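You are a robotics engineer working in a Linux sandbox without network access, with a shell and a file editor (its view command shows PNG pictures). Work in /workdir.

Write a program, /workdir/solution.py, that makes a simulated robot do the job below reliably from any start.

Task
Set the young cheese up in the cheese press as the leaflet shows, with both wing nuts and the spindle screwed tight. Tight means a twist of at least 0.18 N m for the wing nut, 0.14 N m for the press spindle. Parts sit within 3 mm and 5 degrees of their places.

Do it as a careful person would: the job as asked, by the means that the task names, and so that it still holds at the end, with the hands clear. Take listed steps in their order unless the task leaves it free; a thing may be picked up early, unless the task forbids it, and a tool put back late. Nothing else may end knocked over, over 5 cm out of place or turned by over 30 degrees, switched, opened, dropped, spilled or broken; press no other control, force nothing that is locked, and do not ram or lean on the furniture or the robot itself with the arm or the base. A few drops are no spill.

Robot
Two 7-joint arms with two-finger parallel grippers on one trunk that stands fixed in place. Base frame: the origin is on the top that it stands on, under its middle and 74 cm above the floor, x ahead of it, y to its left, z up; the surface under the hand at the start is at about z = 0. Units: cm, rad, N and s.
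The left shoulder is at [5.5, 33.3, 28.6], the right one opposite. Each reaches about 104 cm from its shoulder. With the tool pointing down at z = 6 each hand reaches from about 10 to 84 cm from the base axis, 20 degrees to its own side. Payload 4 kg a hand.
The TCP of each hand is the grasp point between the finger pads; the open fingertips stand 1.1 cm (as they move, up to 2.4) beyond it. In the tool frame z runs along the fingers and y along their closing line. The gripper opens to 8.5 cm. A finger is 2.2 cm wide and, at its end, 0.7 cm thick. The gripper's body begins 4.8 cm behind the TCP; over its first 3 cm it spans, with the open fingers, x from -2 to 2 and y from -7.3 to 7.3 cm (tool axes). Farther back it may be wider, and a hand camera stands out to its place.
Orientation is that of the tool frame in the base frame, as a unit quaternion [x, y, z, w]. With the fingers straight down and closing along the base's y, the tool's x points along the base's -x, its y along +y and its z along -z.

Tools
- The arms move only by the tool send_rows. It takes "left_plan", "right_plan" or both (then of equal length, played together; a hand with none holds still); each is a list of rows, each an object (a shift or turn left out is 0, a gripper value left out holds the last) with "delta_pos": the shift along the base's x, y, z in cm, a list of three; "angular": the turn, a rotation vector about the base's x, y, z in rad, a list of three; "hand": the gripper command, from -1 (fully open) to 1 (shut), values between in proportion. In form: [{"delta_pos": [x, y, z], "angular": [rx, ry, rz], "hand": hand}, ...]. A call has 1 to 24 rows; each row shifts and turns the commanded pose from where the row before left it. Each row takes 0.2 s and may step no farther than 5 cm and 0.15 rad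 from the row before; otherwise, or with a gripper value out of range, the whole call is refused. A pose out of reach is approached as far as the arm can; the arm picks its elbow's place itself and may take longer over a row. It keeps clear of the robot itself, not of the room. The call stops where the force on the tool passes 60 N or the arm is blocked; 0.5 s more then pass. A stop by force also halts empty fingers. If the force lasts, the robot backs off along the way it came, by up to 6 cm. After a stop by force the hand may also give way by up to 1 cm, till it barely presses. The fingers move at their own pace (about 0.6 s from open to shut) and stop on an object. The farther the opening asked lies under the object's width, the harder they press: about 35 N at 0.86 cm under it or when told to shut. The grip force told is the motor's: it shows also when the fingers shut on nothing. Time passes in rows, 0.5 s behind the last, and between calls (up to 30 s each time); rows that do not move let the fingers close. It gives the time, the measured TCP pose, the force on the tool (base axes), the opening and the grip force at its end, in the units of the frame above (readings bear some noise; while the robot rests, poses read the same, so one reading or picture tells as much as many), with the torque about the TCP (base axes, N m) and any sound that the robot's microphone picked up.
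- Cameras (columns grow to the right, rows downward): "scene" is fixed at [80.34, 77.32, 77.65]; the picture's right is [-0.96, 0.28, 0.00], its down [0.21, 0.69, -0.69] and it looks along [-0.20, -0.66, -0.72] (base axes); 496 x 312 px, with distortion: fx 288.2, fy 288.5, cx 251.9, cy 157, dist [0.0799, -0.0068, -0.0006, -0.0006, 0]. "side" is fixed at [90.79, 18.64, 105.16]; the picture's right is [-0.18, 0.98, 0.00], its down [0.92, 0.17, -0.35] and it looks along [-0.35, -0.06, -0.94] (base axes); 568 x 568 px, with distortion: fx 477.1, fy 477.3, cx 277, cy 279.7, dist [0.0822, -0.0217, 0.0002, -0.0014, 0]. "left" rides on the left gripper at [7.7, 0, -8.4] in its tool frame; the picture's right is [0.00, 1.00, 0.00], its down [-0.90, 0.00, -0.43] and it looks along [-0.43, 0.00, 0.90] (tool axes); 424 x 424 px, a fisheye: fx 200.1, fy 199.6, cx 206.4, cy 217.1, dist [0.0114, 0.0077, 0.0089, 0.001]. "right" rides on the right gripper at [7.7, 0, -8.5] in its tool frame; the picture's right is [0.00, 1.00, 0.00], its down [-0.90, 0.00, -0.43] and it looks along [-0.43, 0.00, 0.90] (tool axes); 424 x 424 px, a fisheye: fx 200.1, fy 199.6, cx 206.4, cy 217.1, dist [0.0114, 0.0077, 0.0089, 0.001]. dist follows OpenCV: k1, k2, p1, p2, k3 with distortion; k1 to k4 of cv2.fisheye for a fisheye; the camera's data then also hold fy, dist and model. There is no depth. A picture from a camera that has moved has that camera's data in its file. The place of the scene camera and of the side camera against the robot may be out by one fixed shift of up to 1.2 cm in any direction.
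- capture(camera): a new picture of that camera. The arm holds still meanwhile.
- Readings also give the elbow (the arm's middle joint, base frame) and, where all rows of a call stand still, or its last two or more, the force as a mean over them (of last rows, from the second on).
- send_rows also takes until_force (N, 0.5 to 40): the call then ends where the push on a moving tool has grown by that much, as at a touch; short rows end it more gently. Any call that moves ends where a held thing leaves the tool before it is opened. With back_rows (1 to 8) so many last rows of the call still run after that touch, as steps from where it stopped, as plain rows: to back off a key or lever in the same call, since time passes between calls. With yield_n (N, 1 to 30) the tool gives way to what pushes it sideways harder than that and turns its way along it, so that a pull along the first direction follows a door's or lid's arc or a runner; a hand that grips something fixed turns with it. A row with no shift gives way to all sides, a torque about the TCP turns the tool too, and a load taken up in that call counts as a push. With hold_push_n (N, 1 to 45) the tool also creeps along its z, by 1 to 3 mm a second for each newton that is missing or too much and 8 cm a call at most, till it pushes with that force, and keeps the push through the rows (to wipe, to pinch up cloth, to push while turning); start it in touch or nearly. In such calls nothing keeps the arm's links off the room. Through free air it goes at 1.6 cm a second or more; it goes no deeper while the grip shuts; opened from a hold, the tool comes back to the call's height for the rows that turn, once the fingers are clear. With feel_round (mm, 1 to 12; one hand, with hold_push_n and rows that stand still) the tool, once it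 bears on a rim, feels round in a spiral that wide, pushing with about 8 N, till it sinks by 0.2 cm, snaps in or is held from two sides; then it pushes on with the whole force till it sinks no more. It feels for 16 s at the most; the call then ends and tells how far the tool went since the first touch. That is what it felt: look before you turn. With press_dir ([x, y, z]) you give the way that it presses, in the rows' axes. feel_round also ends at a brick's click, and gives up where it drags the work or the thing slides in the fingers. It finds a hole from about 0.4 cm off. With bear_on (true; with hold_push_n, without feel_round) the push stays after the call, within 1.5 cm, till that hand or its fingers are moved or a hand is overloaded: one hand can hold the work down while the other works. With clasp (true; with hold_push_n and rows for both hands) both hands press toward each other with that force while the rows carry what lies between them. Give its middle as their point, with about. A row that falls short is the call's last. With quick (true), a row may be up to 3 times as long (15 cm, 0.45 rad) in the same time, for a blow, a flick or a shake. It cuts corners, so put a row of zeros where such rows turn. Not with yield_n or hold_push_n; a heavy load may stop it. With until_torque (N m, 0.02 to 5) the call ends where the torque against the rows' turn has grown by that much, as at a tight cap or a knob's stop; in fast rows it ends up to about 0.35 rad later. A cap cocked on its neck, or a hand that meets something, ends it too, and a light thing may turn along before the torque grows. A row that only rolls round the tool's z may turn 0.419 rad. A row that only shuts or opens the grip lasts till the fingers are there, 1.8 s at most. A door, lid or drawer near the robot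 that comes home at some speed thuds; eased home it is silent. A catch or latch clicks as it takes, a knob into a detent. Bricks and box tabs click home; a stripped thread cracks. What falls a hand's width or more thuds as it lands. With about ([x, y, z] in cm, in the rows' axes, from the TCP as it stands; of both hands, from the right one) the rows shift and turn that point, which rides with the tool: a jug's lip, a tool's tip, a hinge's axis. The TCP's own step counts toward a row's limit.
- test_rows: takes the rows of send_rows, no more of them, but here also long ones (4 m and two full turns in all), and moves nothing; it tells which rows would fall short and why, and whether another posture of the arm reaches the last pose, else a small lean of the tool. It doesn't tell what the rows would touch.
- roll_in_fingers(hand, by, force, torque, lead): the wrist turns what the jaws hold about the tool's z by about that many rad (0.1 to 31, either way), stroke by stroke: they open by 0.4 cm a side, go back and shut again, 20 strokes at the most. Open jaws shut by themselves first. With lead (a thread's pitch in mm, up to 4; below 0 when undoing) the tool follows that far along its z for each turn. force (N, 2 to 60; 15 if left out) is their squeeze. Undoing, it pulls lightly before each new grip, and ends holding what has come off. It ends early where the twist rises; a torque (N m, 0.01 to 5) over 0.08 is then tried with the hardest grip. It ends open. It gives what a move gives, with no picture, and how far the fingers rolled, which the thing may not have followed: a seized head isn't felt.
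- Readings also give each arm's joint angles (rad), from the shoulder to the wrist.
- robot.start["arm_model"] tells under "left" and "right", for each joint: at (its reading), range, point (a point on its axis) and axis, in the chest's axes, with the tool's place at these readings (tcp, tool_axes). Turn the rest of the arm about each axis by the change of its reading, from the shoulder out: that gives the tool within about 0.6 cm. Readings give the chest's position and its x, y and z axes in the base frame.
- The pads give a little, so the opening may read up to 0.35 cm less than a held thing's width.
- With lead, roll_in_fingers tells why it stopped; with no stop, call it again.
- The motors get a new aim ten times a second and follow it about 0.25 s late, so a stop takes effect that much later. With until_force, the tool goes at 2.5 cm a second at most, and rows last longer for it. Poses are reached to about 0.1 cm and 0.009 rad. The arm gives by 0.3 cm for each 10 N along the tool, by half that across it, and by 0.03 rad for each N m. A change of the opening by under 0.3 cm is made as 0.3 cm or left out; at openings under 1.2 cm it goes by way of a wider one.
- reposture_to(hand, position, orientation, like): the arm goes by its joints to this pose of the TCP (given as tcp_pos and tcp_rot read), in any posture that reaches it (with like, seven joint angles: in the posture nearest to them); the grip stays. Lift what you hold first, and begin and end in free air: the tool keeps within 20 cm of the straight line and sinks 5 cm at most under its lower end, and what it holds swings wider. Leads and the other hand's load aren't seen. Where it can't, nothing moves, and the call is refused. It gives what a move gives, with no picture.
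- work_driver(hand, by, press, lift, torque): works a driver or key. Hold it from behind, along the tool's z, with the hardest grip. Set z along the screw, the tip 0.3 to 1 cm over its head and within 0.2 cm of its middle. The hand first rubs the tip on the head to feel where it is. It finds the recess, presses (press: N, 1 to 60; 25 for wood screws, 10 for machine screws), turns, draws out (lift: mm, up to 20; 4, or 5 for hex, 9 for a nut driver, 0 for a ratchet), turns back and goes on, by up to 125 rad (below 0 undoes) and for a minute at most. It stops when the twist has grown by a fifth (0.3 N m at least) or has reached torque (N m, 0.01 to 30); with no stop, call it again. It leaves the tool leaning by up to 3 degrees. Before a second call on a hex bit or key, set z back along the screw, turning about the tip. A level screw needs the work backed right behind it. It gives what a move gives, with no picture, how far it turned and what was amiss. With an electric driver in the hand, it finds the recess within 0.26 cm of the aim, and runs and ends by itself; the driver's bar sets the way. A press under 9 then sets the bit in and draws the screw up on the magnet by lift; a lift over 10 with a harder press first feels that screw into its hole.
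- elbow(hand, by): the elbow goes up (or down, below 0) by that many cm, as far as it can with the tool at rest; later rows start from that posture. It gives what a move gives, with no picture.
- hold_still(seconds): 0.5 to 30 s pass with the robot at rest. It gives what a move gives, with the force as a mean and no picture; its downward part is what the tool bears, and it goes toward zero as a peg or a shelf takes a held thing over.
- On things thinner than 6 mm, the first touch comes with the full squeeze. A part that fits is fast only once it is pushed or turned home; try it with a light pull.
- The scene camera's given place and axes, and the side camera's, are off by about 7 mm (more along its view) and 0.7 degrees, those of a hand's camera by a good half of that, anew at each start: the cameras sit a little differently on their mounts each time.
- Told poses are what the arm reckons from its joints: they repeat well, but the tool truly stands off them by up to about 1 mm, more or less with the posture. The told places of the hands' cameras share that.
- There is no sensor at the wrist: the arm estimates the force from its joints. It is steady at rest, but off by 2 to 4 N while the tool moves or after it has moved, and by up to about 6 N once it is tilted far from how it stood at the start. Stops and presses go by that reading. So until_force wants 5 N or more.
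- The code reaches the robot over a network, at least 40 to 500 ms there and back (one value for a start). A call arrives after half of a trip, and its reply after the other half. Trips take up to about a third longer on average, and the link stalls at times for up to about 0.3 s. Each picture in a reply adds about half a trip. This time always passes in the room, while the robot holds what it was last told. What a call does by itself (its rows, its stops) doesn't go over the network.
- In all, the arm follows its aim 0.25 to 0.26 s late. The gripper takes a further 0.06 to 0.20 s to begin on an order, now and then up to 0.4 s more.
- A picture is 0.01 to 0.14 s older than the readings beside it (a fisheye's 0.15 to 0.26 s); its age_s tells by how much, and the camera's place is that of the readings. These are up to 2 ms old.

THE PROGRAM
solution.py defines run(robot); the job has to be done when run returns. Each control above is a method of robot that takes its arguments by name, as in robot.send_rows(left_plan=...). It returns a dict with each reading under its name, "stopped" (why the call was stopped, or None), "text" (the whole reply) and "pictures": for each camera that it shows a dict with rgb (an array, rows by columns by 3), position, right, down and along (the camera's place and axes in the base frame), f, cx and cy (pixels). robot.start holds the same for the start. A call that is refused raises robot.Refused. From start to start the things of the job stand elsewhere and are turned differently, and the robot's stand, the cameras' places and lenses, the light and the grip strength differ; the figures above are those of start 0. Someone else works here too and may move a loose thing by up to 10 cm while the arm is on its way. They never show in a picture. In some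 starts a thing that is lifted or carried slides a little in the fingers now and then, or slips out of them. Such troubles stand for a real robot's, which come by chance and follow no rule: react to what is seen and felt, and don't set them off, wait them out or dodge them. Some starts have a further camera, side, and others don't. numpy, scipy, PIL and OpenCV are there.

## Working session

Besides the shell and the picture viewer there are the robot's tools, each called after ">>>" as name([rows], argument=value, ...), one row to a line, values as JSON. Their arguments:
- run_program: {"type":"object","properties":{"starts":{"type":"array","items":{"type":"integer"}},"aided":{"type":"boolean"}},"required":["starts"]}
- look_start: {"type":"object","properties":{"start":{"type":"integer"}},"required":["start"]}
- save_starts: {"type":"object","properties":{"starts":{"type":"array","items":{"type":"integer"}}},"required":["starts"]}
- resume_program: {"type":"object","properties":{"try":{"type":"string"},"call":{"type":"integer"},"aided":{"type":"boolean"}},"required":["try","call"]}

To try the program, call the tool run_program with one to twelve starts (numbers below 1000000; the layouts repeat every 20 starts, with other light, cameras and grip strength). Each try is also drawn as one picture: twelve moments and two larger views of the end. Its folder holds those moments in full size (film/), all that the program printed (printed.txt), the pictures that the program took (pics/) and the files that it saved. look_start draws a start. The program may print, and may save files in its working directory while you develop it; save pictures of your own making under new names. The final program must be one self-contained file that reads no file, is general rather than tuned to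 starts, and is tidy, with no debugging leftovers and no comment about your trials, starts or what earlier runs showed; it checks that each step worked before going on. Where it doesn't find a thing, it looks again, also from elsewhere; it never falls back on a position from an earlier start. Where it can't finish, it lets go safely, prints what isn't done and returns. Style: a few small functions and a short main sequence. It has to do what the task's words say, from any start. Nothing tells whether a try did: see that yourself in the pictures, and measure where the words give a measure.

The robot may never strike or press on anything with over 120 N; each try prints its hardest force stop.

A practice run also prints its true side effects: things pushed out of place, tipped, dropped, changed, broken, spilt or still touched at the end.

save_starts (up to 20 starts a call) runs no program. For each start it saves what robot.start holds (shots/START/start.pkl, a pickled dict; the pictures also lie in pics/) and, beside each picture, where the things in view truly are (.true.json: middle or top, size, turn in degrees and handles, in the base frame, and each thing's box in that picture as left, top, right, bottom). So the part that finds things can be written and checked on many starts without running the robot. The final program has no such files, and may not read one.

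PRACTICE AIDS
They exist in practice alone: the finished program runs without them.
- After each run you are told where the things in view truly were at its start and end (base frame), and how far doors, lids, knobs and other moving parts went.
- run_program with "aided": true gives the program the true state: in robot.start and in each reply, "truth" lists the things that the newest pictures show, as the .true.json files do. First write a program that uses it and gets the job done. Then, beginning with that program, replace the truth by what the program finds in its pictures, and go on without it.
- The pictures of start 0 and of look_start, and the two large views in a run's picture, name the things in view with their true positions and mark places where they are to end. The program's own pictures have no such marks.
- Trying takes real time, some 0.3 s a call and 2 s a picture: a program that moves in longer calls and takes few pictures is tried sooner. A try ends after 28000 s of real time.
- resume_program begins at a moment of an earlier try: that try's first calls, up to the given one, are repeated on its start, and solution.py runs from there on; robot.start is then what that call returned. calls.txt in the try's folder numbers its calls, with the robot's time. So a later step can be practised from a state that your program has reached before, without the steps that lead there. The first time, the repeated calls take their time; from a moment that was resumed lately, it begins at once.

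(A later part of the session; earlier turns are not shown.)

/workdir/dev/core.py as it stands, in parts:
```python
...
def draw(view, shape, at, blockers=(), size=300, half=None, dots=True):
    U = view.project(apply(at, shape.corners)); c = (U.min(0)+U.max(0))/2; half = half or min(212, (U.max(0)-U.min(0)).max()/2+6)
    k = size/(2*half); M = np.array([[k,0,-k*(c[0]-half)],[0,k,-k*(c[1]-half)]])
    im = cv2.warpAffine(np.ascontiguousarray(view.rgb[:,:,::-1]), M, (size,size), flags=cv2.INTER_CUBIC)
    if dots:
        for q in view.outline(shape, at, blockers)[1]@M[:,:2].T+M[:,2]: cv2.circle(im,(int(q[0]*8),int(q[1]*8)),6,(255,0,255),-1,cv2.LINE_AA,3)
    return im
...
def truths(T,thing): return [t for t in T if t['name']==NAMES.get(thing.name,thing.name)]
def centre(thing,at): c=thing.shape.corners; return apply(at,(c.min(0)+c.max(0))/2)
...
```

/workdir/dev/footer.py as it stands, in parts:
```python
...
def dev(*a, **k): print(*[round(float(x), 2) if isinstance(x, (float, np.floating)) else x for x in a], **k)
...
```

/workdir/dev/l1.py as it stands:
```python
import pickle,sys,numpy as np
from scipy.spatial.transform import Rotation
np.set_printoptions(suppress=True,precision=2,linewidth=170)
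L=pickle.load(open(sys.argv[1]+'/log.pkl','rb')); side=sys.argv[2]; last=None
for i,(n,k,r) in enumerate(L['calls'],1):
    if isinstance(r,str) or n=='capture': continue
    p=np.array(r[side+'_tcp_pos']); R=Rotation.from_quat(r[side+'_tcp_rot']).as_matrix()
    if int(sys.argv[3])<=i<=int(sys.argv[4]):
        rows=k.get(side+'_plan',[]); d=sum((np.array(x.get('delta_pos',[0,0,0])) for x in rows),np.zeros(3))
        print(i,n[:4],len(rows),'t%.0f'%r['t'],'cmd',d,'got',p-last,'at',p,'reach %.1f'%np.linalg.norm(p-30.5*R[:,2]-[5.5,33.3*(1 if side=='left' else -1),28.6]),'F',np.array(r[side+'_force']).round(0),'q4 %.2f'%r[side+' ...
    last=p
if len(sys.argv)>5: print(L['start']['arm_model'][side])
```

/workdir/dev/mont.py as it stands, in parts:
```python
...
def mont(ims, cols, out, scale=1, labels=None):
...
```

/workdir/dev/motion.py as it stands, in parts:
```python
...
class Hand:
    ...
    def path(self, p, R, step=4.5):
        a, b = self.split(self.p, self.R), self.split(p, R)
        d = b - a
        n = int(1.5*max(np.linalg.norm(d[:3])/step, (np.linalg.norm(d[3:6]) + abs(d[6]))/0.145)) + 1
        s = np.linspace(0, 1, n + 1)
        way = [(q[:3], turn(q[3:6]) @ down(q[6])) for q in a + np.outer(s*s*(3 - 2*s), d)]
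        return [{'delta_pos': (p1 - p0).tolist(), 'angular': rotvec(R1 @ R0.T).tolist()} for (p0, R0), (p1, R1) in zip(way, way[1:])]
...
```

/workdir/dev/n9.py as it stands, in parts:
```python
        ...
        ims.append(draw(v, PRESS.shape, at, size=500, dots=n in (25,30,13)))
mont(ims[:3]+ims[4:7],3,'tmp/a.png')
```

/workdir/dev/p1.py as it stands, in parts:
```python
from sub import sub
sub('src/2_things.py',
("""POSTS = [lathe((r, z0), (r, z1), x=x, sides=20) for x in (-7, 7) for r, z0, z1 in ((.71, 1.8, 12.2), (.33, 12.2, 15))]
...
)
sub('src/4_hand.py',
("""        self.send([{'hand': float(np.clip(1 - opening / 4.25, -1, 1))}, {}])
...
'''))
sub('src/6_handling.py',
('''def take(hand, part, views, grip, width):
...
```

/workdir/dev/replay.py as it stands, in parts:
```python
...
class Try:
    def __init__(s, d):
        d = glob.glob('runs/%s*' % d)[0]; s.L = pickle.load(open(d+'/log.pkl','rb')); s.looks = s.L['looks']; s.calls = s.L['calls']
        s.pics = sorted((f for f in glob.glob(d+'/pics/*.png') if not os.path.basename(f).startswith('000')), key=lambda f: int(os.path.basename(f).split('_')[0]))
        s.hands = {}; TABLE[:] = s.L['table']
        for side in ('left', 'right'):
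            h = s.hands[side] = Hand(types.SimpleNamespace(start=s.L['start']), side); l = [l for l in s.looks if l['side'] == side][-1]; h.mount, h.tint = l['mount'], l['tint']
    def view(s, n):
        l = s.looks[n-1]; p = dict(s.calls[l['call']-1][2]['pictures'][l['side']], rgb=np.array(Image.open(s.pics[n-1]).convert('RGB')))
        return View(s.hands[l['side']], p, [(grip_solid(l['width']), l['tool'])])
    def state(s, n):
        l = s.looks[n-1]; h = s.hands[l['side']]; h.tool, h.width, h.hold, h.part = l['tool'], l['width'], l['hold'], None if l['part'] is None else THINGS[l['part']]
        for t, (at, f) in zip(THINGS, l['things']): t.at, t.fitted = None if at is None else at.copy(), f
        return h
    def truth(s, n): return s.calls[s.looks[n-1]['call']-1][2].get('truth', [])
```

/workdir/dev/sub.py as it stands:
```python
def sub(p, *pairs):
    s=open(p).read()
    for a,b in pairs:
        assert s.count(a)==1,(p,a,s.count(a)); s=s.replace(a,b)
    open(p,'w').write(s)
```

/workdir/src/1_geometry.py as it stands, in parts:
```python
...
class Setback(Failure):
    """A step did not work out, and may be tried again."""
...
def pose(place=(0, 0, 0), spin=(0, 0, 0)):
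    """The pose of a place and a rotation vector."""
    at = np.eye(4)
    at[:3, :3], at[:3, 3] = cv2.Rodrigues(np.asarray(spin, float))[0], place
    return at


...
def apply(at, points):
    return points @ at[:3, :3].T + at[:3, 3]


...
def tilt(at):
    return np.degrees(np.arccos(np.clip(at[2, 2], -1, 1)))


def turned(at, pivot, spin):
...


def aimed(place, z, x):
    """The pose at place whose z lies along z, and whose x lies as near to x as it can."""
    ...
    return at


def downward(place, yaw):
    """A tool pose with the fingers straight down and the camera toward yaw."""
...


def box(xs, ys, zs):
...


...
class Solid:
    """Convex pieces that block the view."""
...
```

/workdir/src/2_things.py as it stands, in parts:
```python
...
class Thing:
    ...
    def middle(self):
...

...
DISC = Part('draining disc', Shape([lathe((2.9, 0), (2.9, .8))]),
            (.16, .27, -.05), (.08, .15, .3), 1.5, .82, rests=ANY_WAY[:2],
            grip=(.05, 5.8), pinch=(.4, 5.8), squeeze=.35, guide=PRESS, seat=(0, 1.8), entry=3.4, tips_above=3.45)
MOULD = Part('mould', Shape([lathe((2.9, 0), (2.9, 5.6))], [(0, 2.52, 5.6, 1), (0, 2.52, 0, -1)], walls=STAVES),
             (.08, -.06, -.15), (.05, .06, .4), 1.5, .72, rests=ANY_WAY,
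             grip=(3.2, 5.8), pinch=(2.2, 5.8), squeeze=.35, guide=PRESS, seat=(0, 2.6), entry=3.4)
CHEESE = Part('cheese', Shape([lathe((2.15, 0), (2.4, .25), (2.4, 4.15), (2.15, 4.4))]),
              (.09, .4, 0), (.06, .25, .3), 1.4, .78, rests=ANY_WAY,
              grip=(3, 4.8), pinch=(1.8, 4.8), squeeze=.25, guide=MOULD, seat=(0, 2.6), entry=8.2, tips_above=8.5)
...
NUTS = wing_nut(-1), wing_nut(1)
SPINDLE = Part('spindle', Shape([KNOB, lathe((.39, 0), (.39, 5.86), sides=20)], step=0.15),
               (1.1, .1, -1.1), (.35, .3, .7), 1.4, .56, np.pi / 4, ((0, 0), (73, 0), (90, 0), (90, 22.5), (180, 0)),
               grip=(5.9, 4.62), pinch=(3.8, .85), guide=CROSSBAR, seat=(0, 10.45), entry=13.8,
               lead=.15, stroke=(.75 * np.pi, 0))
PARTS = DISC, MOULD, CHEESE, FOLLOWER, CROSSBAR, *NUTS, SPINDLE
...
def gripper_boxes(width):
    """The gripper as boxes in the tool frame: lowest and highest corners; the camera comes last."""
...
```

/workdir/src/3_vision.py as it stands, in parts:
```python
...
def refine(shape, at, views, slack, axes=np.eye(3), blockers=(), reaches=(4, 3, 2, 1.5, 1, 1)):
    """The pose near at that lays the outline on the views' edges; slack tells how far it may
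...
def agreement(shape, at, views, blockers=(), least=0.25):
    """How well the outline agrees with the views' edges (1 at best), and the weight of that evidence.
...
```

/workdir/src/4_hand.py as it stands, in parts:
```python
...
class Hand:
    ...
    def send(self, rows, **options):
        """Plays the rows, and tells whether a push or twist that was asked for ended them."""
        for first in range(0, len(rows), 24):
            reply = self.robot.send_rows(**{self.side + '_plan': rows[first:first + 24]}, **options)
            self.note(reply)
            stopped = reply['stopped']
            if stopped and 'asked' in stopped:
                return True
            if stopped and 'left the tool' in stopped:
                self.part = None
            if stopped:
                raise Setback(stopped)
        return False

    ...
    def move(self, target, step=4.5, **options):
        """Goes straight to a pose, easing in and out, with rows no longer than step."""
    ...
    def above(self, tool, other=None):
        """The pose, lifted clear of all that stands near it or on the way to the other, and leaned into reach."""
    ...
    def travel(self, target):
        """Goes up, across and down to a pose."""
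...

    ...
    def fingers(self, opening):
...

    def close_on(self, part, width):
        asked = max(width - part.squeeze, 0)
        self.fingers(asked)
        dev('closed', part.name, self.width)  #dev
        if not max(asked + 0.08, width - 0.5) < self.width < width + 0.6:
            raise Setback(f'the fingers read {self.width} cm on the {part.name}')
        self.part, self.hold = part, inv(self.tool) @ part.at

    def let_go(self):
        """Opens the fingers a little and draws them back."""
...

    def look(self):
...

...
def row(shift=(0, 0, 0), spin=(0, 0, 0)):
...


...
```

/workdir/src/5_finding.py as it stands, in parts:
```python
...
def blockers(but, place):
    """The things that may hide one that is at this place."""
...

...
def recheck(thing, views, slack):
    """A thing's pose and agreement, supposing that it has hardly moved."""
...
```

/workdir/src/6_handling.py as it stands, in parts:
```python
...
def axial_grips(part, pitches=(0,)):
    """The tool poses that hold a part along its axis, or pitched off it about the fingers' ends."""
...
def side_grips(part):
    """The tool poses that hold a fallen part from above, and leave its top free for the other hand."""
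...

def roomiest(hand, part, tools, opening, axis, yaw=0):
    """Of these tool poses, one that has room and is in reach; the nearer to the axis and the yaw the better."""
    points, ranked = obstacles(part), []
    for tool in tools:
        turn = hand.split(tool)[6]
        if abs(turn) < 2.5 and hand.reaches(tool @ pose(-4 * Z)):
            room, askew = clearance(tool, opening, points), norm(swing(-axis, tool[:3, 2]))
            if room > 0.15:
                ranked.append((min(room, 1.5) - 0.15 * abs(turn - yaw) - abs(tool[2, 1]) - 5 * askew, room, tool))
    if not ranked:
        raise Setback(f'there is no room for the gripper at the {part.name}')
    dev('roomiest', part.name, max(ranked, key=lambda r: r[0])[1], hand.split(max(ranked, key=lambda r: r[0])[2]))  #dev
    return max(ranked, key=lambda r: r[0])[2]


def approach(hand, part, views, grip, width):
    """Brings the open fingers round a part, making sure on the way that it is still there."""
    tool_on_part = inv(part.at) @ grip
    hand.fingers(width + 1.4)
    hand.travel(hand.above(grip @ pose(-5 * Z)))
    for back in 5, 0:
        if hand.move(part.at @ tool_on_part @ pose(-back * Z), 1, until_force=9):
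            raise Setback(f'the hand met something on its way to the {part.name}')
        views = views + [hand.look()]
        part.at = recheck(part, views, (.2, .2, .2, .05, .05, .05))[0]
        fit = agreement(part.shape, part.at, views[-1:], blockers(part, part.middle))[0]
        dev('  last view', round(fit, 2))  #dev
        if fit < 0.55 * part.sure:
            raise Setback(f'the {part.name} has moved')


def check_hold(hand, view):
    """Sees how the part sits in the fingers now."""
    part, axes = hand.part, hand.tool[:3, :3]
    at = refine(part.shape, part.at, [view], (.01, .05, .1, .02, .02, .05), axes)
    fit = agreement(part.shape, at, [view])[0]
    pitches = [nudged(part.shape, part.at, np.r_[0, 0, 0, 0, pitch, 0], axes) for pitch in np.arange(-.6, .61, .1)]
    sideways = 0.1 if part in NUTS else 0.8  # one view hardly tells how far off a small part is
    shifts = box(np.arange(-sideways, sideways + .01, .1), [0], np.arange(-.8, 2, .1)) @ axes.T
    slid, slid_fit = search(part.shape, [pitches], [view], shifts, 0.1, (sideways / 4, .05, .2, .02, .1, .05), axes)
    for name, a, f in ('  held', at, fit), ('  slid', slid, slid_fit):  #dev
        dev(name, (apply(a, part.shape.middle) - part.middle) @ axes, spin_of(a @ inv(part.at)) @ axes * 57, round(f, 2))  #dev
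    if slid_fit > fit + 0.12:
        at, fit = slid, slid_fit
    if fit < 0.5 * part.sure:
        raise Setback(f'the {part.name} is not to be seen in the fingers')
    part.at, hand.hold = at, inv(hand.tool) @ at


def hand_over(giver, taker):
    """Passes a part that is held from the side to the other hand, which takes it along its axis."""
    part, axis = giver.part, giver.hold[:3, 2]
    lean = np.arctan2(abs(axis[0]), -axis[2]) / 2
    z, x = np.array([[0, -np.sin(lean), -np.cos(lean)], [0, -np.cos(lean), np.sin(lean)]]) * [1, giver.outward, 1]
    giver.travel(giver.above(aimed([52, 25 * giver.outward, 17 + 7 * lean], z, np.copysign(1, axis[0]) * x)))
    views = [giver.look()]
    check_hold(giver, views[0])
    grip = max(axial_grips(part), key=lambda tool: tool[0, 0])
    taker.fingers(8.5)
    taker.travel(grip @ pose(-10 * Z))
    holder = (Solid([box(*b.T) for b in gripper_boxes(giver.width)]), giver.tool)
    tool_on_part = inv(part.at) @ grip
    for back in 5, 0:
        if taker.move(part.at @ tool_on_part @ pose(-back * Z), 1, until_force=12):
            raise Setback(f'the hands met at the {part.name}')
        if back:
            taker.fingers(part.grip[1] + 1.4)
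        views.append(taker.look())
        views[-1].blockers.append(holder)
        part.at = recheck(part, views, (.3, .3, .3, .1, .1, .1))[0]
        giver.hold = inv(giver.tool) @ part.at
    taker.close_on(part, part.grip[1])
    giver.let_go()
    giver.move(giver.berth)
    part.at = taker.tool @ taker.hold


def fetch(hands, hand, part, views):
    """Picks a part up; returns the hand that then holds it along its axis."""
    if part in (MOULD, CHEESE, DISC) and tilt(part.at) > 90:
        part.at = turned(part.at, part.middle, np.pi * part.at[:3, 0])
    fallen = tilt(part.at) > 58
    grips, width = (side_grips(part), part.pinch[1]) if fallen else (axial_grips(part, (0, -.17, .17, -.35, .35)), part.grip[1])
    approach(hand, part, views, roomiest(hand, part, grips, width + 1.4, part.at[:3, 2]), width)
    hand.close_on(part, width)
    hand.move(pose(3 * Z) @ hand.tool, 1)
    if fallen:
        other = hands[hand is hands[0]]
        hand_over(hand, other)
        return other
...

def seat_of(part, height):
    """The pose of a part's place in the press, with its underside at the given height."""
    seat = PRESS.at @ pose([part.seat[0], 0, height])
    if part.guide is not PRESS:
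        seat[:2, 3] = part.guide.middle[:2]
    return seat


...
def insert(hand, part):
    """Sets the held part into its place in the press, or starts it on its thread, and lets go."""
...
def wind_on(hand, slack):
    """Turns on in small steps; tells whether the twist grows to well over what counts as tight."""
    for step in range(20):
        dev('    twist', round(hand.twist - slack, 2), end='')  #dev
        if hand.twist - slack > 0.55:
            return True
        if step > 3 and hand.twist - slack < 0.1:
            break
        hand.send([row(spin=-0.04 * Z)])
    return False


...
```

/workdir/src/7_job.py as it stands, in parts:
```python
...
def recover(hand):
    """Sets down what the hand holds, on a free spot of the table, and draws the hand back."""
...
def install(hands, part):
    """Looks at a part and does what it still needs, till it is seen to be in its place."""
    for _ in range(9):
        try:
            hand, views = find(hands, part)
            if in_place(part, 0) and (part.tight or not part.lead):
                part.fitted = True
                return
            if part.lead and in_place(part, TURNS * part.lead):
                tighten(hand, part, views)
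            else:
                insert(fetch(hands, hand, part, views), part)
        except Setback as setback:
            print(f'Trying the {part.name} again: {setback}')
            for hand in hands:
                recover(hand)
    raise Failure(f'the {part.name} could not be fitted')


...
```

```bash
cd /workdir; grep -v "  held\|  slid\|last view" runs/022_start0/dev.txt | awk '!(prev==$0){print} {prev=$0}' | sed 's/\[[0-9]*\/[0-9]*\]\[[0-9]*\/[0-9]*\]//' | grep -v "recheck" | cut -c1-260 | head -130
```

```text
[11/3]  guess wing nut [58.29 51.95  0.83] 2 0.58
in place? wing nut [ 47.39  -9.52 -12.99] 2.3
roomiest wing nut 3.86 [58.27 51.84  3.68  0.04 -0.01  0.    0.93]
closed wing nut 1.81
roomiest wing nut 1.02 [43.51  5.88 17.44  0.    0.   -0.    1.57]
TEST (0.15, 0)
settle [ 0.03 -0.01 -0.  ] [0.06 0.1  0.12]
lowered wing nut True 0.4
STOP 38 stopped in row 2 (left hand): it sank and bears again, or is held from two sides; the commanded pose is now th
   SETBACK stopped in row 2 (left hand): it sank and bears again, or is held from two sides; the commanded pose is now the measured one
   last stopped in row 2 (left hand): it sank and bears again, or is held from two sides; the commanded pose is now the measured one | t: 746.1 / left_tcp_pos: [43.48, 5.99, 17.41] / left_tcp_rot: [0.894, 0.447, -0.015, 0.009] / left_force: [-0.1, 0.4, 2.0] / 
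   force [-0.1, 0.4, 2.0] off [-0.    0.07]
TEST (0, 0.25)
settle [-0.04  0.03  0.02] [ 0.03 -0.16  0.06]
lowered wing nut True 0.04
   in? True
   last stopped in row 6 (left hand): the force on the tool changed by as much as was asked; the commanded pose now lies on the row's line, as far along as the tool got | t: 760.9 / left_tcp_pos: [43.39, 6.03, 17.41] / left_tcp_rot: [0.898, 0.44, -0.007, 0.018
   force [0.4, -2.2, 2.0] off [0.04 0.09]
TEST (-0.3, -0.1)
settle [-0.09  0.   -0.01] [ 0.34  0.25 -0.05]
lowered wing nut True 0.52
STOP 61 stopped in row 2 (left hand): it sank and bears again, or is held from two sides; the commanded pose is now th
   SETBACK stopped in row 2 (left hand): it sank and bears again, or is held from two sides; the commanded pose is now the measured one
   last stopped in row 2 (left hand): it sank and bears again, or is held from two sides; the commanded pose is now the measured one | t: 786.3 / left_tcp_pos: [43.4, 6.01, 17.37] / left_tcp_rot: [0.895, 0.445, -0.02, 0.01] / left_force: [-1.9, 1.7, 1.1] / lef
   force [-1.9, 1.7, 1.1] off [0.03 0.09]
TEST (0.1, -0.4)
settle [-0.03  0.   -0.03] [ 0.09  0.03 -0.1 ]
lowered wing nut True 0.59
STOP 67 stopped in row 2 (left hand): it sank and bears again, or is held from two sides; the commanded pose is now th
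   SETBACK stopped in row 2 (left hand): it sank and bears again, or is held from two sides; the commanded pose is now the measured one
   last stopped in row 2 (left hand): it sank and bears again, or is held from two sides; the commanded pose is now the measured one | t: 803.6 / left_tcp_pos: [43.31, 6.05, 17.31] / left_tcp_rot: [0.902, 0.431, -0.033, 0.009] / left_force: [-0.6, 0.9, 2.4] / 
   force [-0.6, 0.9, 2.4] off [0.03 0.15]
settle [-0.01  0.01 -0.1 ] [ 0.21 -0.01  0.03]
lowered wing nut True 0.18
in place? wing nut [-0.01 -0.02  0.66] 2.3
roomiest wing nut 2.0 [43.15  5.84 17.73 -0.    0.    0.    1.57]
  stroke 0 [-0.03  0.    0.12] -0.05 -0.12 2.11 False
  stroke 1 [-0.05 -0.04  0.09] -0.09 -0.04 2.15 False
  stroke 2 [-0.06  0.01  0.13] -0.03 -0.03 2.15 False
  stroke 3 [-0.05  0.04 -0.  ] -0.05 0.08 2.07 False
  stroke 4 [0.06 0.04 0.03] -0.05 -0.02 2.07 False
  stroke 5 [0.1  0.1  0.03] -0.05 0.0 2.11 False
  stroke 6 [-0.04 -0.05  0.02] 0.01 -0.08 2.15 False
  stroke 7 [-0.02  0.06  0.13] -0.04 -0.02 2.15 False
  stroke 8 [0.02 0.   0.03] 0.0 0.0 2.15 False
  stroke 9 [0.   0.03 0.09] 0.02 0.0 2.07 False
  stroke 10 [-0.03  0.    0.09] -0.07 -0.12 2.11 False
  stroke 11 [ 0.01  0.   -0.  ] -0.12 0.02 2.07 True
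in place? wing nut [-0.01  0.01 -0.07] 3.5
[143/22]  guess wing nut [52.94 29.49  0.85] 3 0.59
in place? wing nut [ 10.68  -6.56 -12.97] 2.6
roomiest wing nut 3.78 [52.92 29.37  3.7   0.05 -0.01  0.    0.83]
closed wing nut 1.81
roomiest wing nut 0.92 [45.1  19.68 17.46  0.   -0.    0.    1.51]
settle [ 0.02  0.01 -0.02] [-0.56 -0.26  0.33]
lowered wing nut True 0.25
STOP 166 stopped in row 2 (left hand): it sank and bears again, or is held from two sides; the commanded pose is now th
Trying the wing nut again: stopped in row 2 (left hand): it sank and bears again, or is held from two sides; the commanded pose is now the measured one
[187/29]  guess wing nut [51.97 32.84  0.81] 1 0.58
in place? wing nut [ 13.98  -5.17 -13.01] 1.2
roomiest wing nut 3.85 [51.98 32.78  3.66  0.02  0.   -0.    0.83]
closed wing nut 1.81
roomiest wing nut 1.0 [44.98 19.7  17.38 -0.01  0.    0.    1.51]
settle [-0.05  0.03  0.04] [0.14 0.23 0.2 ]
lowered wing nut True 0.1
in place? wing nut [0.   0.02 0.68] 1.1
roomiest wing nut 2.27 [45.03 19.73 17.75  0.   -0.    0.    1.52]
  stroke 0 [ 0.03 -0.03  0.08] -0.06 -0.14 2.15 False
  stroke 1 [ 0.02 -0.06  0.01] -0.04 0.05 2.15 False
  stroke 2 [ 0.09 -0.07  0.1 ] -0.04 -0.06 2.07 False
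  stroke 3 [ 0.06 -0.02  0.1 ] -0.16 -0.04 2.11 False
  stroke 4 [ 0.04 -0.03  0.01] -0.09 -0.03 2.11 False
  stroke 5 [-0.03  0.13  0.11] -0.11 -0.02 2.15 False
  stroke 6 [-0.01 -0.03  0.05] -0.18 0.06 2.04 True
    twist 0.24    twist 0.17    twist 0.16    twist 0.13    twist 0.06  stroke 7 [ 0.04 -0.04  0.06] -0.11 -0.03 2.07 False
  stroke 8 [ 0.04 -0.01  0.02] -0.07 -0.05 2.11 False
  stroke 9 [ 0.06  0.01 -0.01] -0.06 0.03 2.11 False
  stroke 10 [0.08 0.01 0.09] -0.04 0.03 2.15 False
  stroke 11 [ 0.03 -0.06 -0.03] -0.11 0.05 2.15 False
  stroke 12 [-0.01  0.02 -0.04] -0.06 0.23 2.0 True
    twist 0.29    twist 0.42STOP 266 stopped in row 1 (left hand): the held thing left the tool; the commanded pose is now the measured one
Trying the wing nut again: stopped in row 1 (left hand): the held thing left the tool; the commanded pose is now the measured one
in place? wing nut [-0.    0.05  0.04] 1.3
roomiest wing nut 1.44 [45.04 19.74 17.11  0.   -0.    0.    1.21]
  stroke 0 [0.01 0.03 0.  ] -0.04 0.48 2.15 True
in place? wing nut [-0.01  0.06 -0.09] 6.1
[317/49]  guess spindle [47.88 42.08  3.08] 89 0.69
in place? spindle [ 35.01   3.01 -13.42] 89.5
roomiest spindle 4.83 [46.65 45.66  4.63  0.01  0.   -0.   -1.53]
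closed spindle 0.93
closed spindle 2.29
Trying the spindle again: the fingers read 2.29 cm on the spindle
STOP 348 stopped in row 5 (right hand): the held thing left the tool; the commanded pose is now the measured one
TEXT heard: thud
[366/57]  guess spindle [53.23 28.36 24.47] 175 0.15
  guess spindle [56.63 20.61  7.56] 180 0.82
[376/60]  guess spindle [56.61 20.6   7.71] 180 0.8
in place? spindle [  9.46 -11.23 -14.93] 179.7
roomiest spindle 4.16 [56.59 20.6   5.43 -0.    0.    0.    0.07]
closed spindle 0.96
closed spindle 4.62
roomiest spindle 3.06 [44.2  12.76 19.57  0.    0.   -0.    1.6 ]
TEST (0.25, 0)
settle [-0.01 -0.03 -0.01] [-0.19 -0.21  0.14]
lowered spindle True 2.53
STOP 419 stopped in row 2 (right hand): it sank and bears again, or is held from two sides; the commanded pose is now t
   SETBACK stopped in row 2 (right hand): it sank and bears again, or is held from two sides; the commanded pose is now the measured one
   last stopped in row 2 (right hand): it sank and bears again, or is held from two sides; the commanded pose is now the measured one | t: 1682.2 / left_tcp_pos: [46.0, 40.02, 30.04] / left_tcp_rot: [1.0, -0.003, 0.0, 0.002] / left_force: [0.4, -0.2, 0.3] / le
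   force [-0.9, -0.9, 0.6] off [-0.21 -0.07]
TEST (-0.1, 0.35)
settle [ 0.03  0.01 -0.03] [0.06 0.04 0.09]
lowered spindle True 2.48
STOP 425 stopped in row 2 (right hand): it sank and bears again, or is held from two sides; the commanded pose is now t
   SETBACK stopped in row 2 (right hand): it sank and bears again, or is held from two sides; the commanded pose is now the measured one
   last stopped in row 2 (right hand): it sank and bears again, or is held from two sides; the commanded pose is now the measured one | t: 1698.9 / left_tcp_pos: [45.99, 40.02, 30.04] / left_tcp_rot: [1.0, -0.003, 0.0, 0.002] / left_force: [0.4, -0.1, 0.4] / l
   force [-0.8, -0.9, 1.0] off [0.14 0.1 ]
settle [ 0.   -0.02  0.01] [ 0.39 -0.12 -0.15]
lowered spindle True 0.04
in place? spindle [-0.07 -0.01  0.72] 0.2
roomiest spindle 4.22 [44.09 12.88 19.71 -0.   -0.    0.    0.82]
  stroke 0 [-0.02  0.03  0.01] 0.04 0.11 4.62 False
  stroke 1 [ 0.02  0.03 -0.07] 0.08 -0.04 4.62 False
  stroke 2 [ 0.04  0.03 -0.04] 0.15 0.08 4.62 False
  stroke 3 [ 0.1  -0.03  0.01] 0.09 0.05 4.62 False
  stroke 4 [0.01 0.02 0.03] 0.09 0.0 4.59 False
  stroke 5 [0.01 0.01 0.04] 0.05 0.02 4.59 False
  stroke 6 [ 0.01  0.03 -0.04] 0.14 0.03 4.59 False
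  stroke 7 [0.07 0.01 0.02] 0.06 0.1 4.59 False
  stroke 8 [-0.06  0.05 -0.06] 0.09 0.14 4.59 False
  stroke 9 [ 0.06  0.04 -0.07] 0.05 0.09 4.59 False
```

```bash
cd /workdir && grep -A14 "closed spindle 0.93" runs/022_start0/dev.txt | cut -c1-200; tail -12 runs/022_start0/dev.txt | cut -c1-300;  python3 dev/l1.py runs/022_start0 right 334 352; python3 dev/l1.py runs/022_start0 right 416 426; cat > dev/n11.py <<'E'
from replay import *
T = Try('022_start0'); ims=[]
for n in (51,52,53,54):
    h = T.state(n); v = T.view(n)
    if h.part: h.part.at = h.tool@h.hold
    t = truths(T.truth(n), SPINDLE); print(n, h.side, centre(SPINDLE, SPINDLE.at), tilt(SPINDLE.at), t, h.tool[:3,3])
    ims.append(draw(v, SPINDLE.shape, SPINDLE.at, size=400, half=110))
mont(ims,2,'tmp/a.png')
for i in (37,38,418,419):
    print(T.calls[i-1][2]['text'][-330:].replace('\n',' / '))
E
python3 dev/n11.py
```

```text
closed spindle 0.93
[335/52]  held [ 0.   -0.06 -0.04] [-0.13 -0.67  0.34] 0.43
  slid [-0.81 -0.12 -0.41] [  0.44 -26.73   2.93] 0.55
[343/53]  recheck spindle [0.01 0.16 0.01] 21.4 0.39
[346/54]  recheck spindle [-0.04  0.1   0.03] 23.5 0.32
closed spindle 2.29
Trying the spindle again: the fingers read 2.29 cm on the spindle
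STOP 348 stopped in row 5 (right hand): the held thing left the tool; the commanded pose is now the measured one
TEXT heard: thud
[360/55][363/56][366/57]  guess spindle [53.23 28.36 24.47] 175 0.15
  guess spindle [56.63 20.61  7.56] 180 0.82
[370/58][373/59][376/60]  guess spindle [56.61 20.6   7.71] 180 0.8
in place? spindle [  9.46 -11.23 -14.93] 179.7
in place? spindle [  9.46 -11.23 -14.93] 179.7
roomiest spindle 4.16 [56.59 20.6   5.43 -0.    0.    0.    0.07]
  stroke 7 [0.07 0.01 0.02] 0.06 0.1 4.59 False
  stroke 8 [-0.06  0.05 -0.06] 0.09 0.14 4.59 False
  stroke 9 [ 0.06  0.04 -0.07] 0.05 0.09 4.59 False
  stroke 10 [ 0.02  0.   -0.01] 0.03 0.0 4.62 False
  stroke 11 [ 0.03  0.   -0.  ] 0.11 0.14 4.59 False
  stroke 12 [0.06 0.01 0.  ] 0.09 0.07 4.59 False
  stroke 13 [ 0.    0.01 -0.06] 0.18 0.02 4.59 False
  stroke 14 [ 0.09  0.02 -0.04] 0.15 -0.01 4.62 True
    twist -0.16    twist 0.85[493/75][496/76][499/77]  recheck press [0.05 0.04 0.  ] 0.4 0.81
  recheck spindle [ 0.02  0.03 -0.05] 0.1 0.72
in place? spindle [-0.06 -0.02 -0.06] 0.1
The cheese is set up in the press.
334 hold 0 t1483 cmd [0. 0. 0.] got [0. 0. 0.] at [ 45.95 -40.    29.99] reach 52.0 F [-0.  0. -1.] q4 1.60 
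336 send 2 t1485 cmd [0. 0. 0.] got [0. 0. 0.] at [ 45.95 -40.    29.99] reach 52.0 F [-0.  0. -1.] q4 1.60 
337 send 2 t1486 cmd [0.   0.   0.43] got [-0.02  0.02  0.44] at [ 45.93 -39.98  30.43] reach 52.2 F [-1. -0. -2.] q4 1.59 
338 send 24 t1492 cmd [ 4.08 44.57  3.82] got [ 4.09 44.63  3.84] at [50.02  4.65 34.27] reach 63.6 F [-3. -1.  0.] q4 1.08 
339 send 12 t1495 cmd [ 1.25 13.63  1.17] got [ 1.25 13.59  1.17] at [51.27 18.24 35.44] reach 70.7 F [-0. -2.  0.] q4 0.59 
340 send 9 t1498 cmd [ 0.24  1.56 -4.76] got [ 0.21  1.54 -4.75] at [51.48 19.78 30.69] reach 69.4 F [-1. -1.  1.] q4 0.72 
341 send 2 t1500 cmd [0. 0. 0.] got [ 0.01 -0.01  0.01] at [51.49 19.77 30.7 ] reach 69.4 F [-2. -0. -0.] q4 0.71 
342 hold 0 t1501 cmd [0. 0. 0.] got [0.   0.   0.01] at [51.49 19.77 30.71] reach 69.4 F [-2. -0. -0.] q4 0.71 
344 send 9 t1505 cmd [ 0.73  1.37 -4.89] got [ 0.73  1.35 -4.92] at [52.22 21.12 25.79] reach 68.7 F [-2. -1.  0.] q4 0.77 
345 hold 0 t1506 cmd [0. 0. 0.] got [-0.01  0.01  0.  ] at [52.21 21.13 25.79] reach 68.7 F [-2. -1.  0.] q4 0.77 
347 send 2 t1508 cmd [0. 0. 0.] got [ 0.04 -0.11  0.24] at [52.25 21.02 26.03] reach 68.8 F [-4. -4.  3.] q4 0.76 
348 send 0 t1510 cmd [0. 0. 0.] got [-0.01  0.17 -0.25] at [52.24 21.19 25.78] reach 68.7 F [-0. -0. -2.] q4 0.77  the held thing left the tool;
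349 send 0 t1511 cmd [0. 0. 0.] got [0.01 0.   0.  ] at [52.25 21.19 25.78] reach 68.7 F [-0. -0. -2.] q4 0.77 
350 send 0 t1513 cmd [0. 0. 0.] got [-0.01  0.01  0.  ] at [52.24 21.2  25.78] reach 68.7 F [-0. -0. -2.] q4 0.77 
351 send 2 t1515 cmd [0. 0. 0.] got [ 0.    0.   -0.01] at [52.24 21.2  25.77] reach 68.7 F [-0. -0. -2.] q4 0.77 
352 send 8 t1517 cmd [ 0.   -2.18  5.59] got [-0.01 -2.25  5.61] at [52.23 18.95 31.38] reach 69.6 F [-2. -1. -2.] q4 0.69 
417 send 4 t1672 cmd [ 0.27  0.06 -1.69] got [ 0.26  0.03 -1.7 ] at [44.35 12.92 22.73] reach 65.3 F [-0. -1.  2.] q4 0.99 
418 send 19 t1675 cmd [ 0.01  0.03 -2.99] got [-0.03 -0.01 -0.17] at [44.32 12.91 22.56] reach 65.3 F [-1. -0.  1.] q4 0.99  the force on the tool changed
419 send 2 t1682 cmd [0. 0. 0.] got [-0.27  0.11 -2.5 ] at [44.05 13.02 20.06] reach 64.9 F [-1. -1.  1.] q4 1.01  it sank and bears again, or i
420 send 8 t1685 cmd [0.   0.   4.41] got [ 0.01 -0.04  4.38] at [44.06 12.98 24.44] reach 66.5 F [-1. -1. -0.] q4 0.91 
421 hold 0 t1686 cmd [0. 0. 0.] got [ 0.    0.   -0.02] at [44.06 12.98 24.42] reach 66.5 F [-1. -1. -0.] q4 0.91 
423 send 4 t1688 cmd [-0.07  0.35 -1.65] got [-0.04  0.36 -1.68] at [44.02 13.34 22.74] reach 65.8 F [-1.  1.  1.] q4 0.96 
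424 send 19 t1690 cmd [-0.03 -0.01 -2.97] got [ 0.   -0.03 -0.2 ] at [44.02 13.31 22.54] reach 65.7 F [-0.  0.  2.] q4 0.96  the force on the tool changed
425 send 2 t1699 cmd [0. 0. 0.] got [-0.03 -0.34 -2.48] at [43.99 12.97 20.06] reach 63.8 F [-1. -1.  1.] q4 1.07  it sank and bears again, or i
426 send 8 t1701 cmd [0.   0.   4.44] got [0.03 0.01 4.45] at [44.02 12.98 24.51] reach 65.5 F [-2. -1. -0.] q4 0.98 
51 left [46.6  45.75  3.13] 89.59148327119162 [{'name': 'press spindle', 'centre': [46.6, 45.8, 3.1], 'size': [5.0, 5.0, 7.7], 'yaw': -162.0, 'tilt': 90, 'foot_top_z': [-0.2, 6.4]}] [46.72 45.63  4.64]
52 left [52.   23.87 21.6 ] 45.341556082528825 [{'name': 'press spindle', 'centre': [52.0, 23.7, 21.7], 'size': [5.0, 5.0, 7.7], 'yaw': 64.0, 'tilt': 46, 'foot_top_z': [16.7, 26.6]}] [51.93 25.   22.55]
53 right [51.98 22.72 21.93] 18.662514343745066 [{'name': 'press spindle', 'centre': [51.9, 23.7, 21.7], 'size': [5.0, 5.0, 7.7], 'yaw': 64.0, 'tilt': 46, 'foot_top_z': [16.7, 26.6]}] [51.49 19.77 30.71]
54 right [52.21 22.69 21.88] 21.395476446796692 [{'name': 'press spindle', 'centre': [52.0, 23.7, 21.7], 'size': [5.0, 5.0, 7.7], 'yaw': 64.0, 'tilt': 46, 'foot_top_z': [16.7, 26.6]}] [52.21 21.13 25.79]
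.3] / left joints allow a turn about the tool's z of: [5.585, -2.443] / chest position: [-0.02, -0.01, 28.59] / chest axes: [[1.0, 0.0, 0.0], [0.0, 1.0, 0.0], [0.0, 0.0, 1.0]] / stopped in row 5 (left hand): the force on the tool changed by as much as was asked; the commanded pose now lies on the row's line, as far along as the tool got
n about the tool's z of: [5.585, -2.443] / the left tool went since the first touch: [-0.13, 0.01, -0.39] / chest position: [-0.02, -0.01, 28.59] / chest axes: [[1.0, 0.0, 0.0], [0.0, 1.0, 0.0], [0.0, 0.0, 1.0]] / stopped in row 2 (left hand): it sank and bears again, or is held from two sides; the commanded pose is now the measured one
] / right joints allow a turn about the tool's z of: [5.236, -1.571] / chest position: [-0.02, -0.01, 28.59] / chest axes: [[1.0, 0.0, 0.0], [0.0, 1.0, 0.0], [0.0, 0.0, 1.0]] / stopped in row 7 (right hand): the force on the tool changed by as much as was asked; the commanded pose now lies on the row's line, as far along as the tool got
about the tool's z of: [5.236, -1.571] / the right tool went since the first touch: [-0.29, 0.04, -2.49] / chest position: [-0.02, -0.01, 28.59] / chest axes: [[1.0, 0.0, 0.0], [0.0, 1.0, 0.0], [0.0, 0.0, 1.0]] / stopped in row 2 (right hand): it sank and bears again, or is held from two sides; the commanded pose is now the measured one
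```

View /workdir/tmp/a.png

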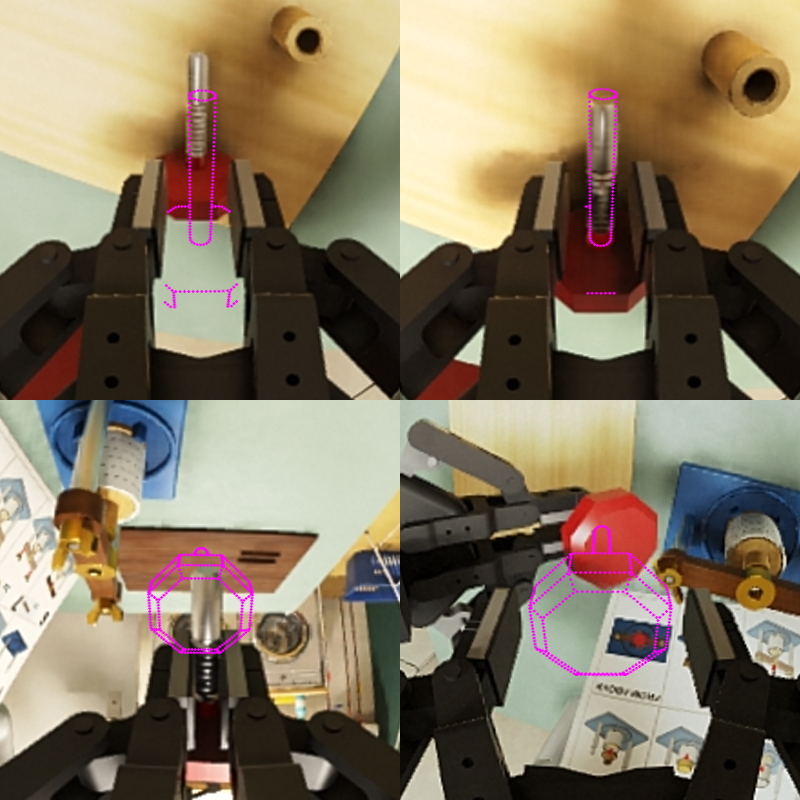

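```bash
cd /workdir && python3 - <<'E'
import sys; sys.path.insert(0,'dev')
from sub import sub
sub('dev/replay.py', ("        s.hands = {};", "        s.pics = s.pics[len(s.pics)-len(s.looks):]; s.hands = {};"),
 ("l = [l for l in s.looks if l['side'] == side][-1]; h.mount, h.tint = l['mount'], l['tint']", "l = ([l for l in s.looks if l['side'] == side] or s.looks)[-1]; h.mount, h.tint = l['mount'], l['tint']"))
sub('src/2_things.py', ("stroke=(.75 * np.pi, 0)", "stroke=(.75 * np.pi, 4.45)"))
sub('src/4_hand.py',
('''        """Plays the rows, and tells whether a push or twist that was asked for ended them."""''', '''        """Plays the rows, and tells whether what the options ask for ended them."""'''),
("""            if stopped and 'asked' in stopped:
                return True
            if stopped and 'left the tool' in stopped:
                self.part = None
            if stopped:
                raise Setback(stopped)
""", """            if stopped and self.part and 'left the tool' in stopped:
                lost, self.part = self.part, None
                raise Setback(f'the {lost.name} slipped out of the fingers')
            if stopped and not options:
                raise Setback(stopped)
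            if stopped:
                return True
"""),
('''    def close_on(self, part, width):
''', '''    def close_on(self, part, width, doubt=0.55):
'''),
("if not max(asked + 0.08, width - 0.5) < self.width < width + 0.6:", "if self.width < asked + 0.08 or abs(self.width - width) > doubt:"),
)
sub('src/6_handling.py',
('''def roomiest(hand''', '''def rough_grips(part):
    """Tool poses that hold a part anyhow, from above."""
    ends = np.r_[part.middle[:2], part.underside + 0.8]
    return [downward(ends, yaw) @ pose(spin=pitch * Y) @ pose(-1.8 * Z)
            for yaw in np.arange(0, 2 * np.pi, np.pi / 8) for pitch in (0, -.3, .3, -.6, .6)]


def roomiest(hand'''),
('''def check_hold(hand, view):
''', '''def check_hold(hand, views):
'''),
("at = refine(part.shape, part.at, [view], (.01, .05, .1, .02, .02, .05), axes)\n    fit = agreement(part.shape, at, [view])[0]", "at = refine(part.shape, part.at, views, (.01, .05, .1, .02, .02, .05), axes)\n    fit = agreement(part.shape, at, views)[0]"),
("sideways = 0.1 if part in NUTS else 0.8  #", "sideways = 0.1 if part in NUTS and len(views) == 1 else 0.8  #"),
("[pitches], [view], shifts", "[pitches], views, shifts"),
("    check_hold(hand, view)\n", "    check_hold(hand, [view])\n"),
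("        hand.send([row(spin=-0.04 * Z)])\n", "        hand.send([row(spin=-0.03 * Z)], until_torque=1)\n"),
("for step in range(20):", "for step in range(25):"),
("if step > 3 and hand.twist", "if step > 4 and hand.twist"),
)
s = open('src/6_handling.py').read()
a, b = s.index('def hand_over('), s.index('def seat_of(')
s = s[:a] + '''def hand_over(giver, taker):
    """Passes a part that is held from the side to the other hand, which takes it along its axis."""
    part, axis = giver.part, giver.hold[:3, 2]
    lean = np.arctan2(abs(axis[0]), -axis[2]) / 2
    z, x = np.array([[0, -np.sin(lean), -np.cos(lean)], [0, -np.cos(lean), np.sin(lean)]]) * [1, giver.outward, 1]
    giver.travel(giver.above(aimed([52, 25 * giver.outward, 17 + 7 * lean], z, np.copysign(1, axis[0]) * x)))
    views, holder = [giver.look()], (Solid([box(*b.T) for b in gripper_boxes(giver.width)]), giver.tool)
    tool_on_part = inv(part.at) @ max(axial_grips(part), key=lambda tool: tool[0, 0])
    taker.fingers(8.5)
    taker.travel(part.at @ tool_on_part @ pose(-10 * Z))
    for back in 6, 0:
        if taker.move(part.at @ tool_on_part @ pose(-back * Z), 1, until_force=12):
            raise Setback(f'the hands met at the {part.name}')
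        views.append(taker.look())
        views[-1].blockers.append(holder)
        if back:
            check_hold(giver, views)
            taker.fingers(part.grip[1] + 1.4)
        part.at = recheck(part, views, (.3, .3, .3, .1, .1, .1))[0]
        giver.hold = inv(giver.tool) @ part.at
    make_sure(part, views[-1])
    taker.close_on(part, part.grip[1])
    giver.let_go()
    giver.move(giver.berth)
    part.at = taker.tool @ taker.hold


def pick_out(hand, part, views):
    """Grips a part anyhow that lies too cramped for a proper grip, so that it can be set down elsewhere."""
    span = min(2 * part.shape.radius, 7)
    grip = roomiest(hand, part, rough_grips(part), span + 1.4, Z)
    approach(hand, part, views, grip, span)
    hand.close_on(part, np.ptp(apply(inv(hand.tool) @ part.at, part.shape.corners)[:, 1]), doubt=span - 1)
    hand.move(hand.tool @ pose(-6 * Z), 1)


def fetch(hands, hand, part, views):
    """Picks a part up; returns the hand that then holds it along its axis."""
    if part in (MOULD, CHEESE, DISC) and tilt(part.at) > 90:
        part.at = turned(part.at, part.middle, np.pi * part.at[:3, 0])
    fallen = tilt(part.at) > 58
    grips, width = (side_grips(part), part.pinch[1]) if fallen else (axial_grips(part, (0, -.17, .17, -.35, .35)), part.grip[1])
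    try:
        grip = roomiest(hand, part, grips, width + 1.4, part.at[:3, 2])
    except Setback:
        pick_out(hand, part, views)
        raise
    approach(hand, part, views, grip, width)
    hand.close_on(part, width)
    hand.move(pose(3 * Z) @ hand.tool, 1)
    if fallen:
        other = hands[hand is hands[0]]
        hand_over(hand, other)
        return other
    return hand


''' + s[b:]
open('src/6_handling.py','w').write(s)
sub('src/6_handling.py',
("""        fit = agreement(part.shape, part.at, views[-1:], blockers(part, part.middle))[0]
        dev('  last view', round(fit, 2))  #dev
        if fit < 0.55 * part.sure:
            raise Setback(f'the {part.name} has moved')
""", """        make_sure(part, views[-1])
"""),
('''def approach(''', '''def make_sure(part, view):
    fit = agreement(part.shape, part.at, [view], blockers(part, part.middle))[0]
    dev('  last view', round(fit, 2))  #dev
    if fit < 0.55 * part.sure:
        raise Setback(f'the {part.name} has moved')


def approach('''))
sub('src/7_job.py', ("            for hand in hands:\n                recover(hand)", "            for hand in sorted(hands, key=lambda hand: hand.part is not None):\n                recover(hand)"))
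E
python3 build.py; grep -h "recheck\|last view" runs/021_start[14]/dev.txt runs/022_start0/dev.txt | grep -A0 "recheck \(spindle\|wing nut\).* \(4[0-9]\|6[0-9]\|8[0-9]\|1[0-9][0-9]\)\.[0-9] " | cut -c1-80 | head -24
(for i in $(seq 1 40); do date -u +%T; free -m | sed -n 2p; ps aux --sort=-rss | sed -n 2,4p | cut -c1-150; sleep 120; done) > tmp/mon.txt 2>&1 &
```

```text
1163 lines
[769/135]  recheck spindle [-0.01  0.02  0.05] 89.4 0.67
--
[772/136]  recheck spindle [-0.01  0.04  0.06] 89.8 0.66
--
[787/138]  recheck spindle [0.02 0.26 0.13] 46.9 0.61
[790/139]  recheck spindle [ 0.16 -0.13 -0.05] 45.9 0.69
--
[354/82]  recheck wing nut [-0.01  0.01  0.01] 127.7 0.68
--
[357/83]  recheck wing nut [-0.02 -0.    0.04] 127.2 0.71
--
[373/85]  recheck wing nut [-0.06  0.02  0.02] 63.7 0.62
[376/86]  recheck wing nut [-0.12 -0.05 -0.  ] 64.3 0.59
--
[526/101]  recheck wing nut [ 0.02 -0.    0.02] 128.4 0.68
--
[529/102]  recheck wing nut [ 0.02 -0.    0.02] 128.2 0.69
--
[545/104]  recheck wing nut [-0.03  0.02  0.01] 64.8 0.6
[548/105]  recheck wing nut [-0.05 -0.01  0.01] 65.4 0.62
--
  recheck wing nut [ 0.   -0.03  0.04] 88.6 0.6
--
  recheck wing nut [-0.02  0.05 -0.12] 89.4 0.61
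```

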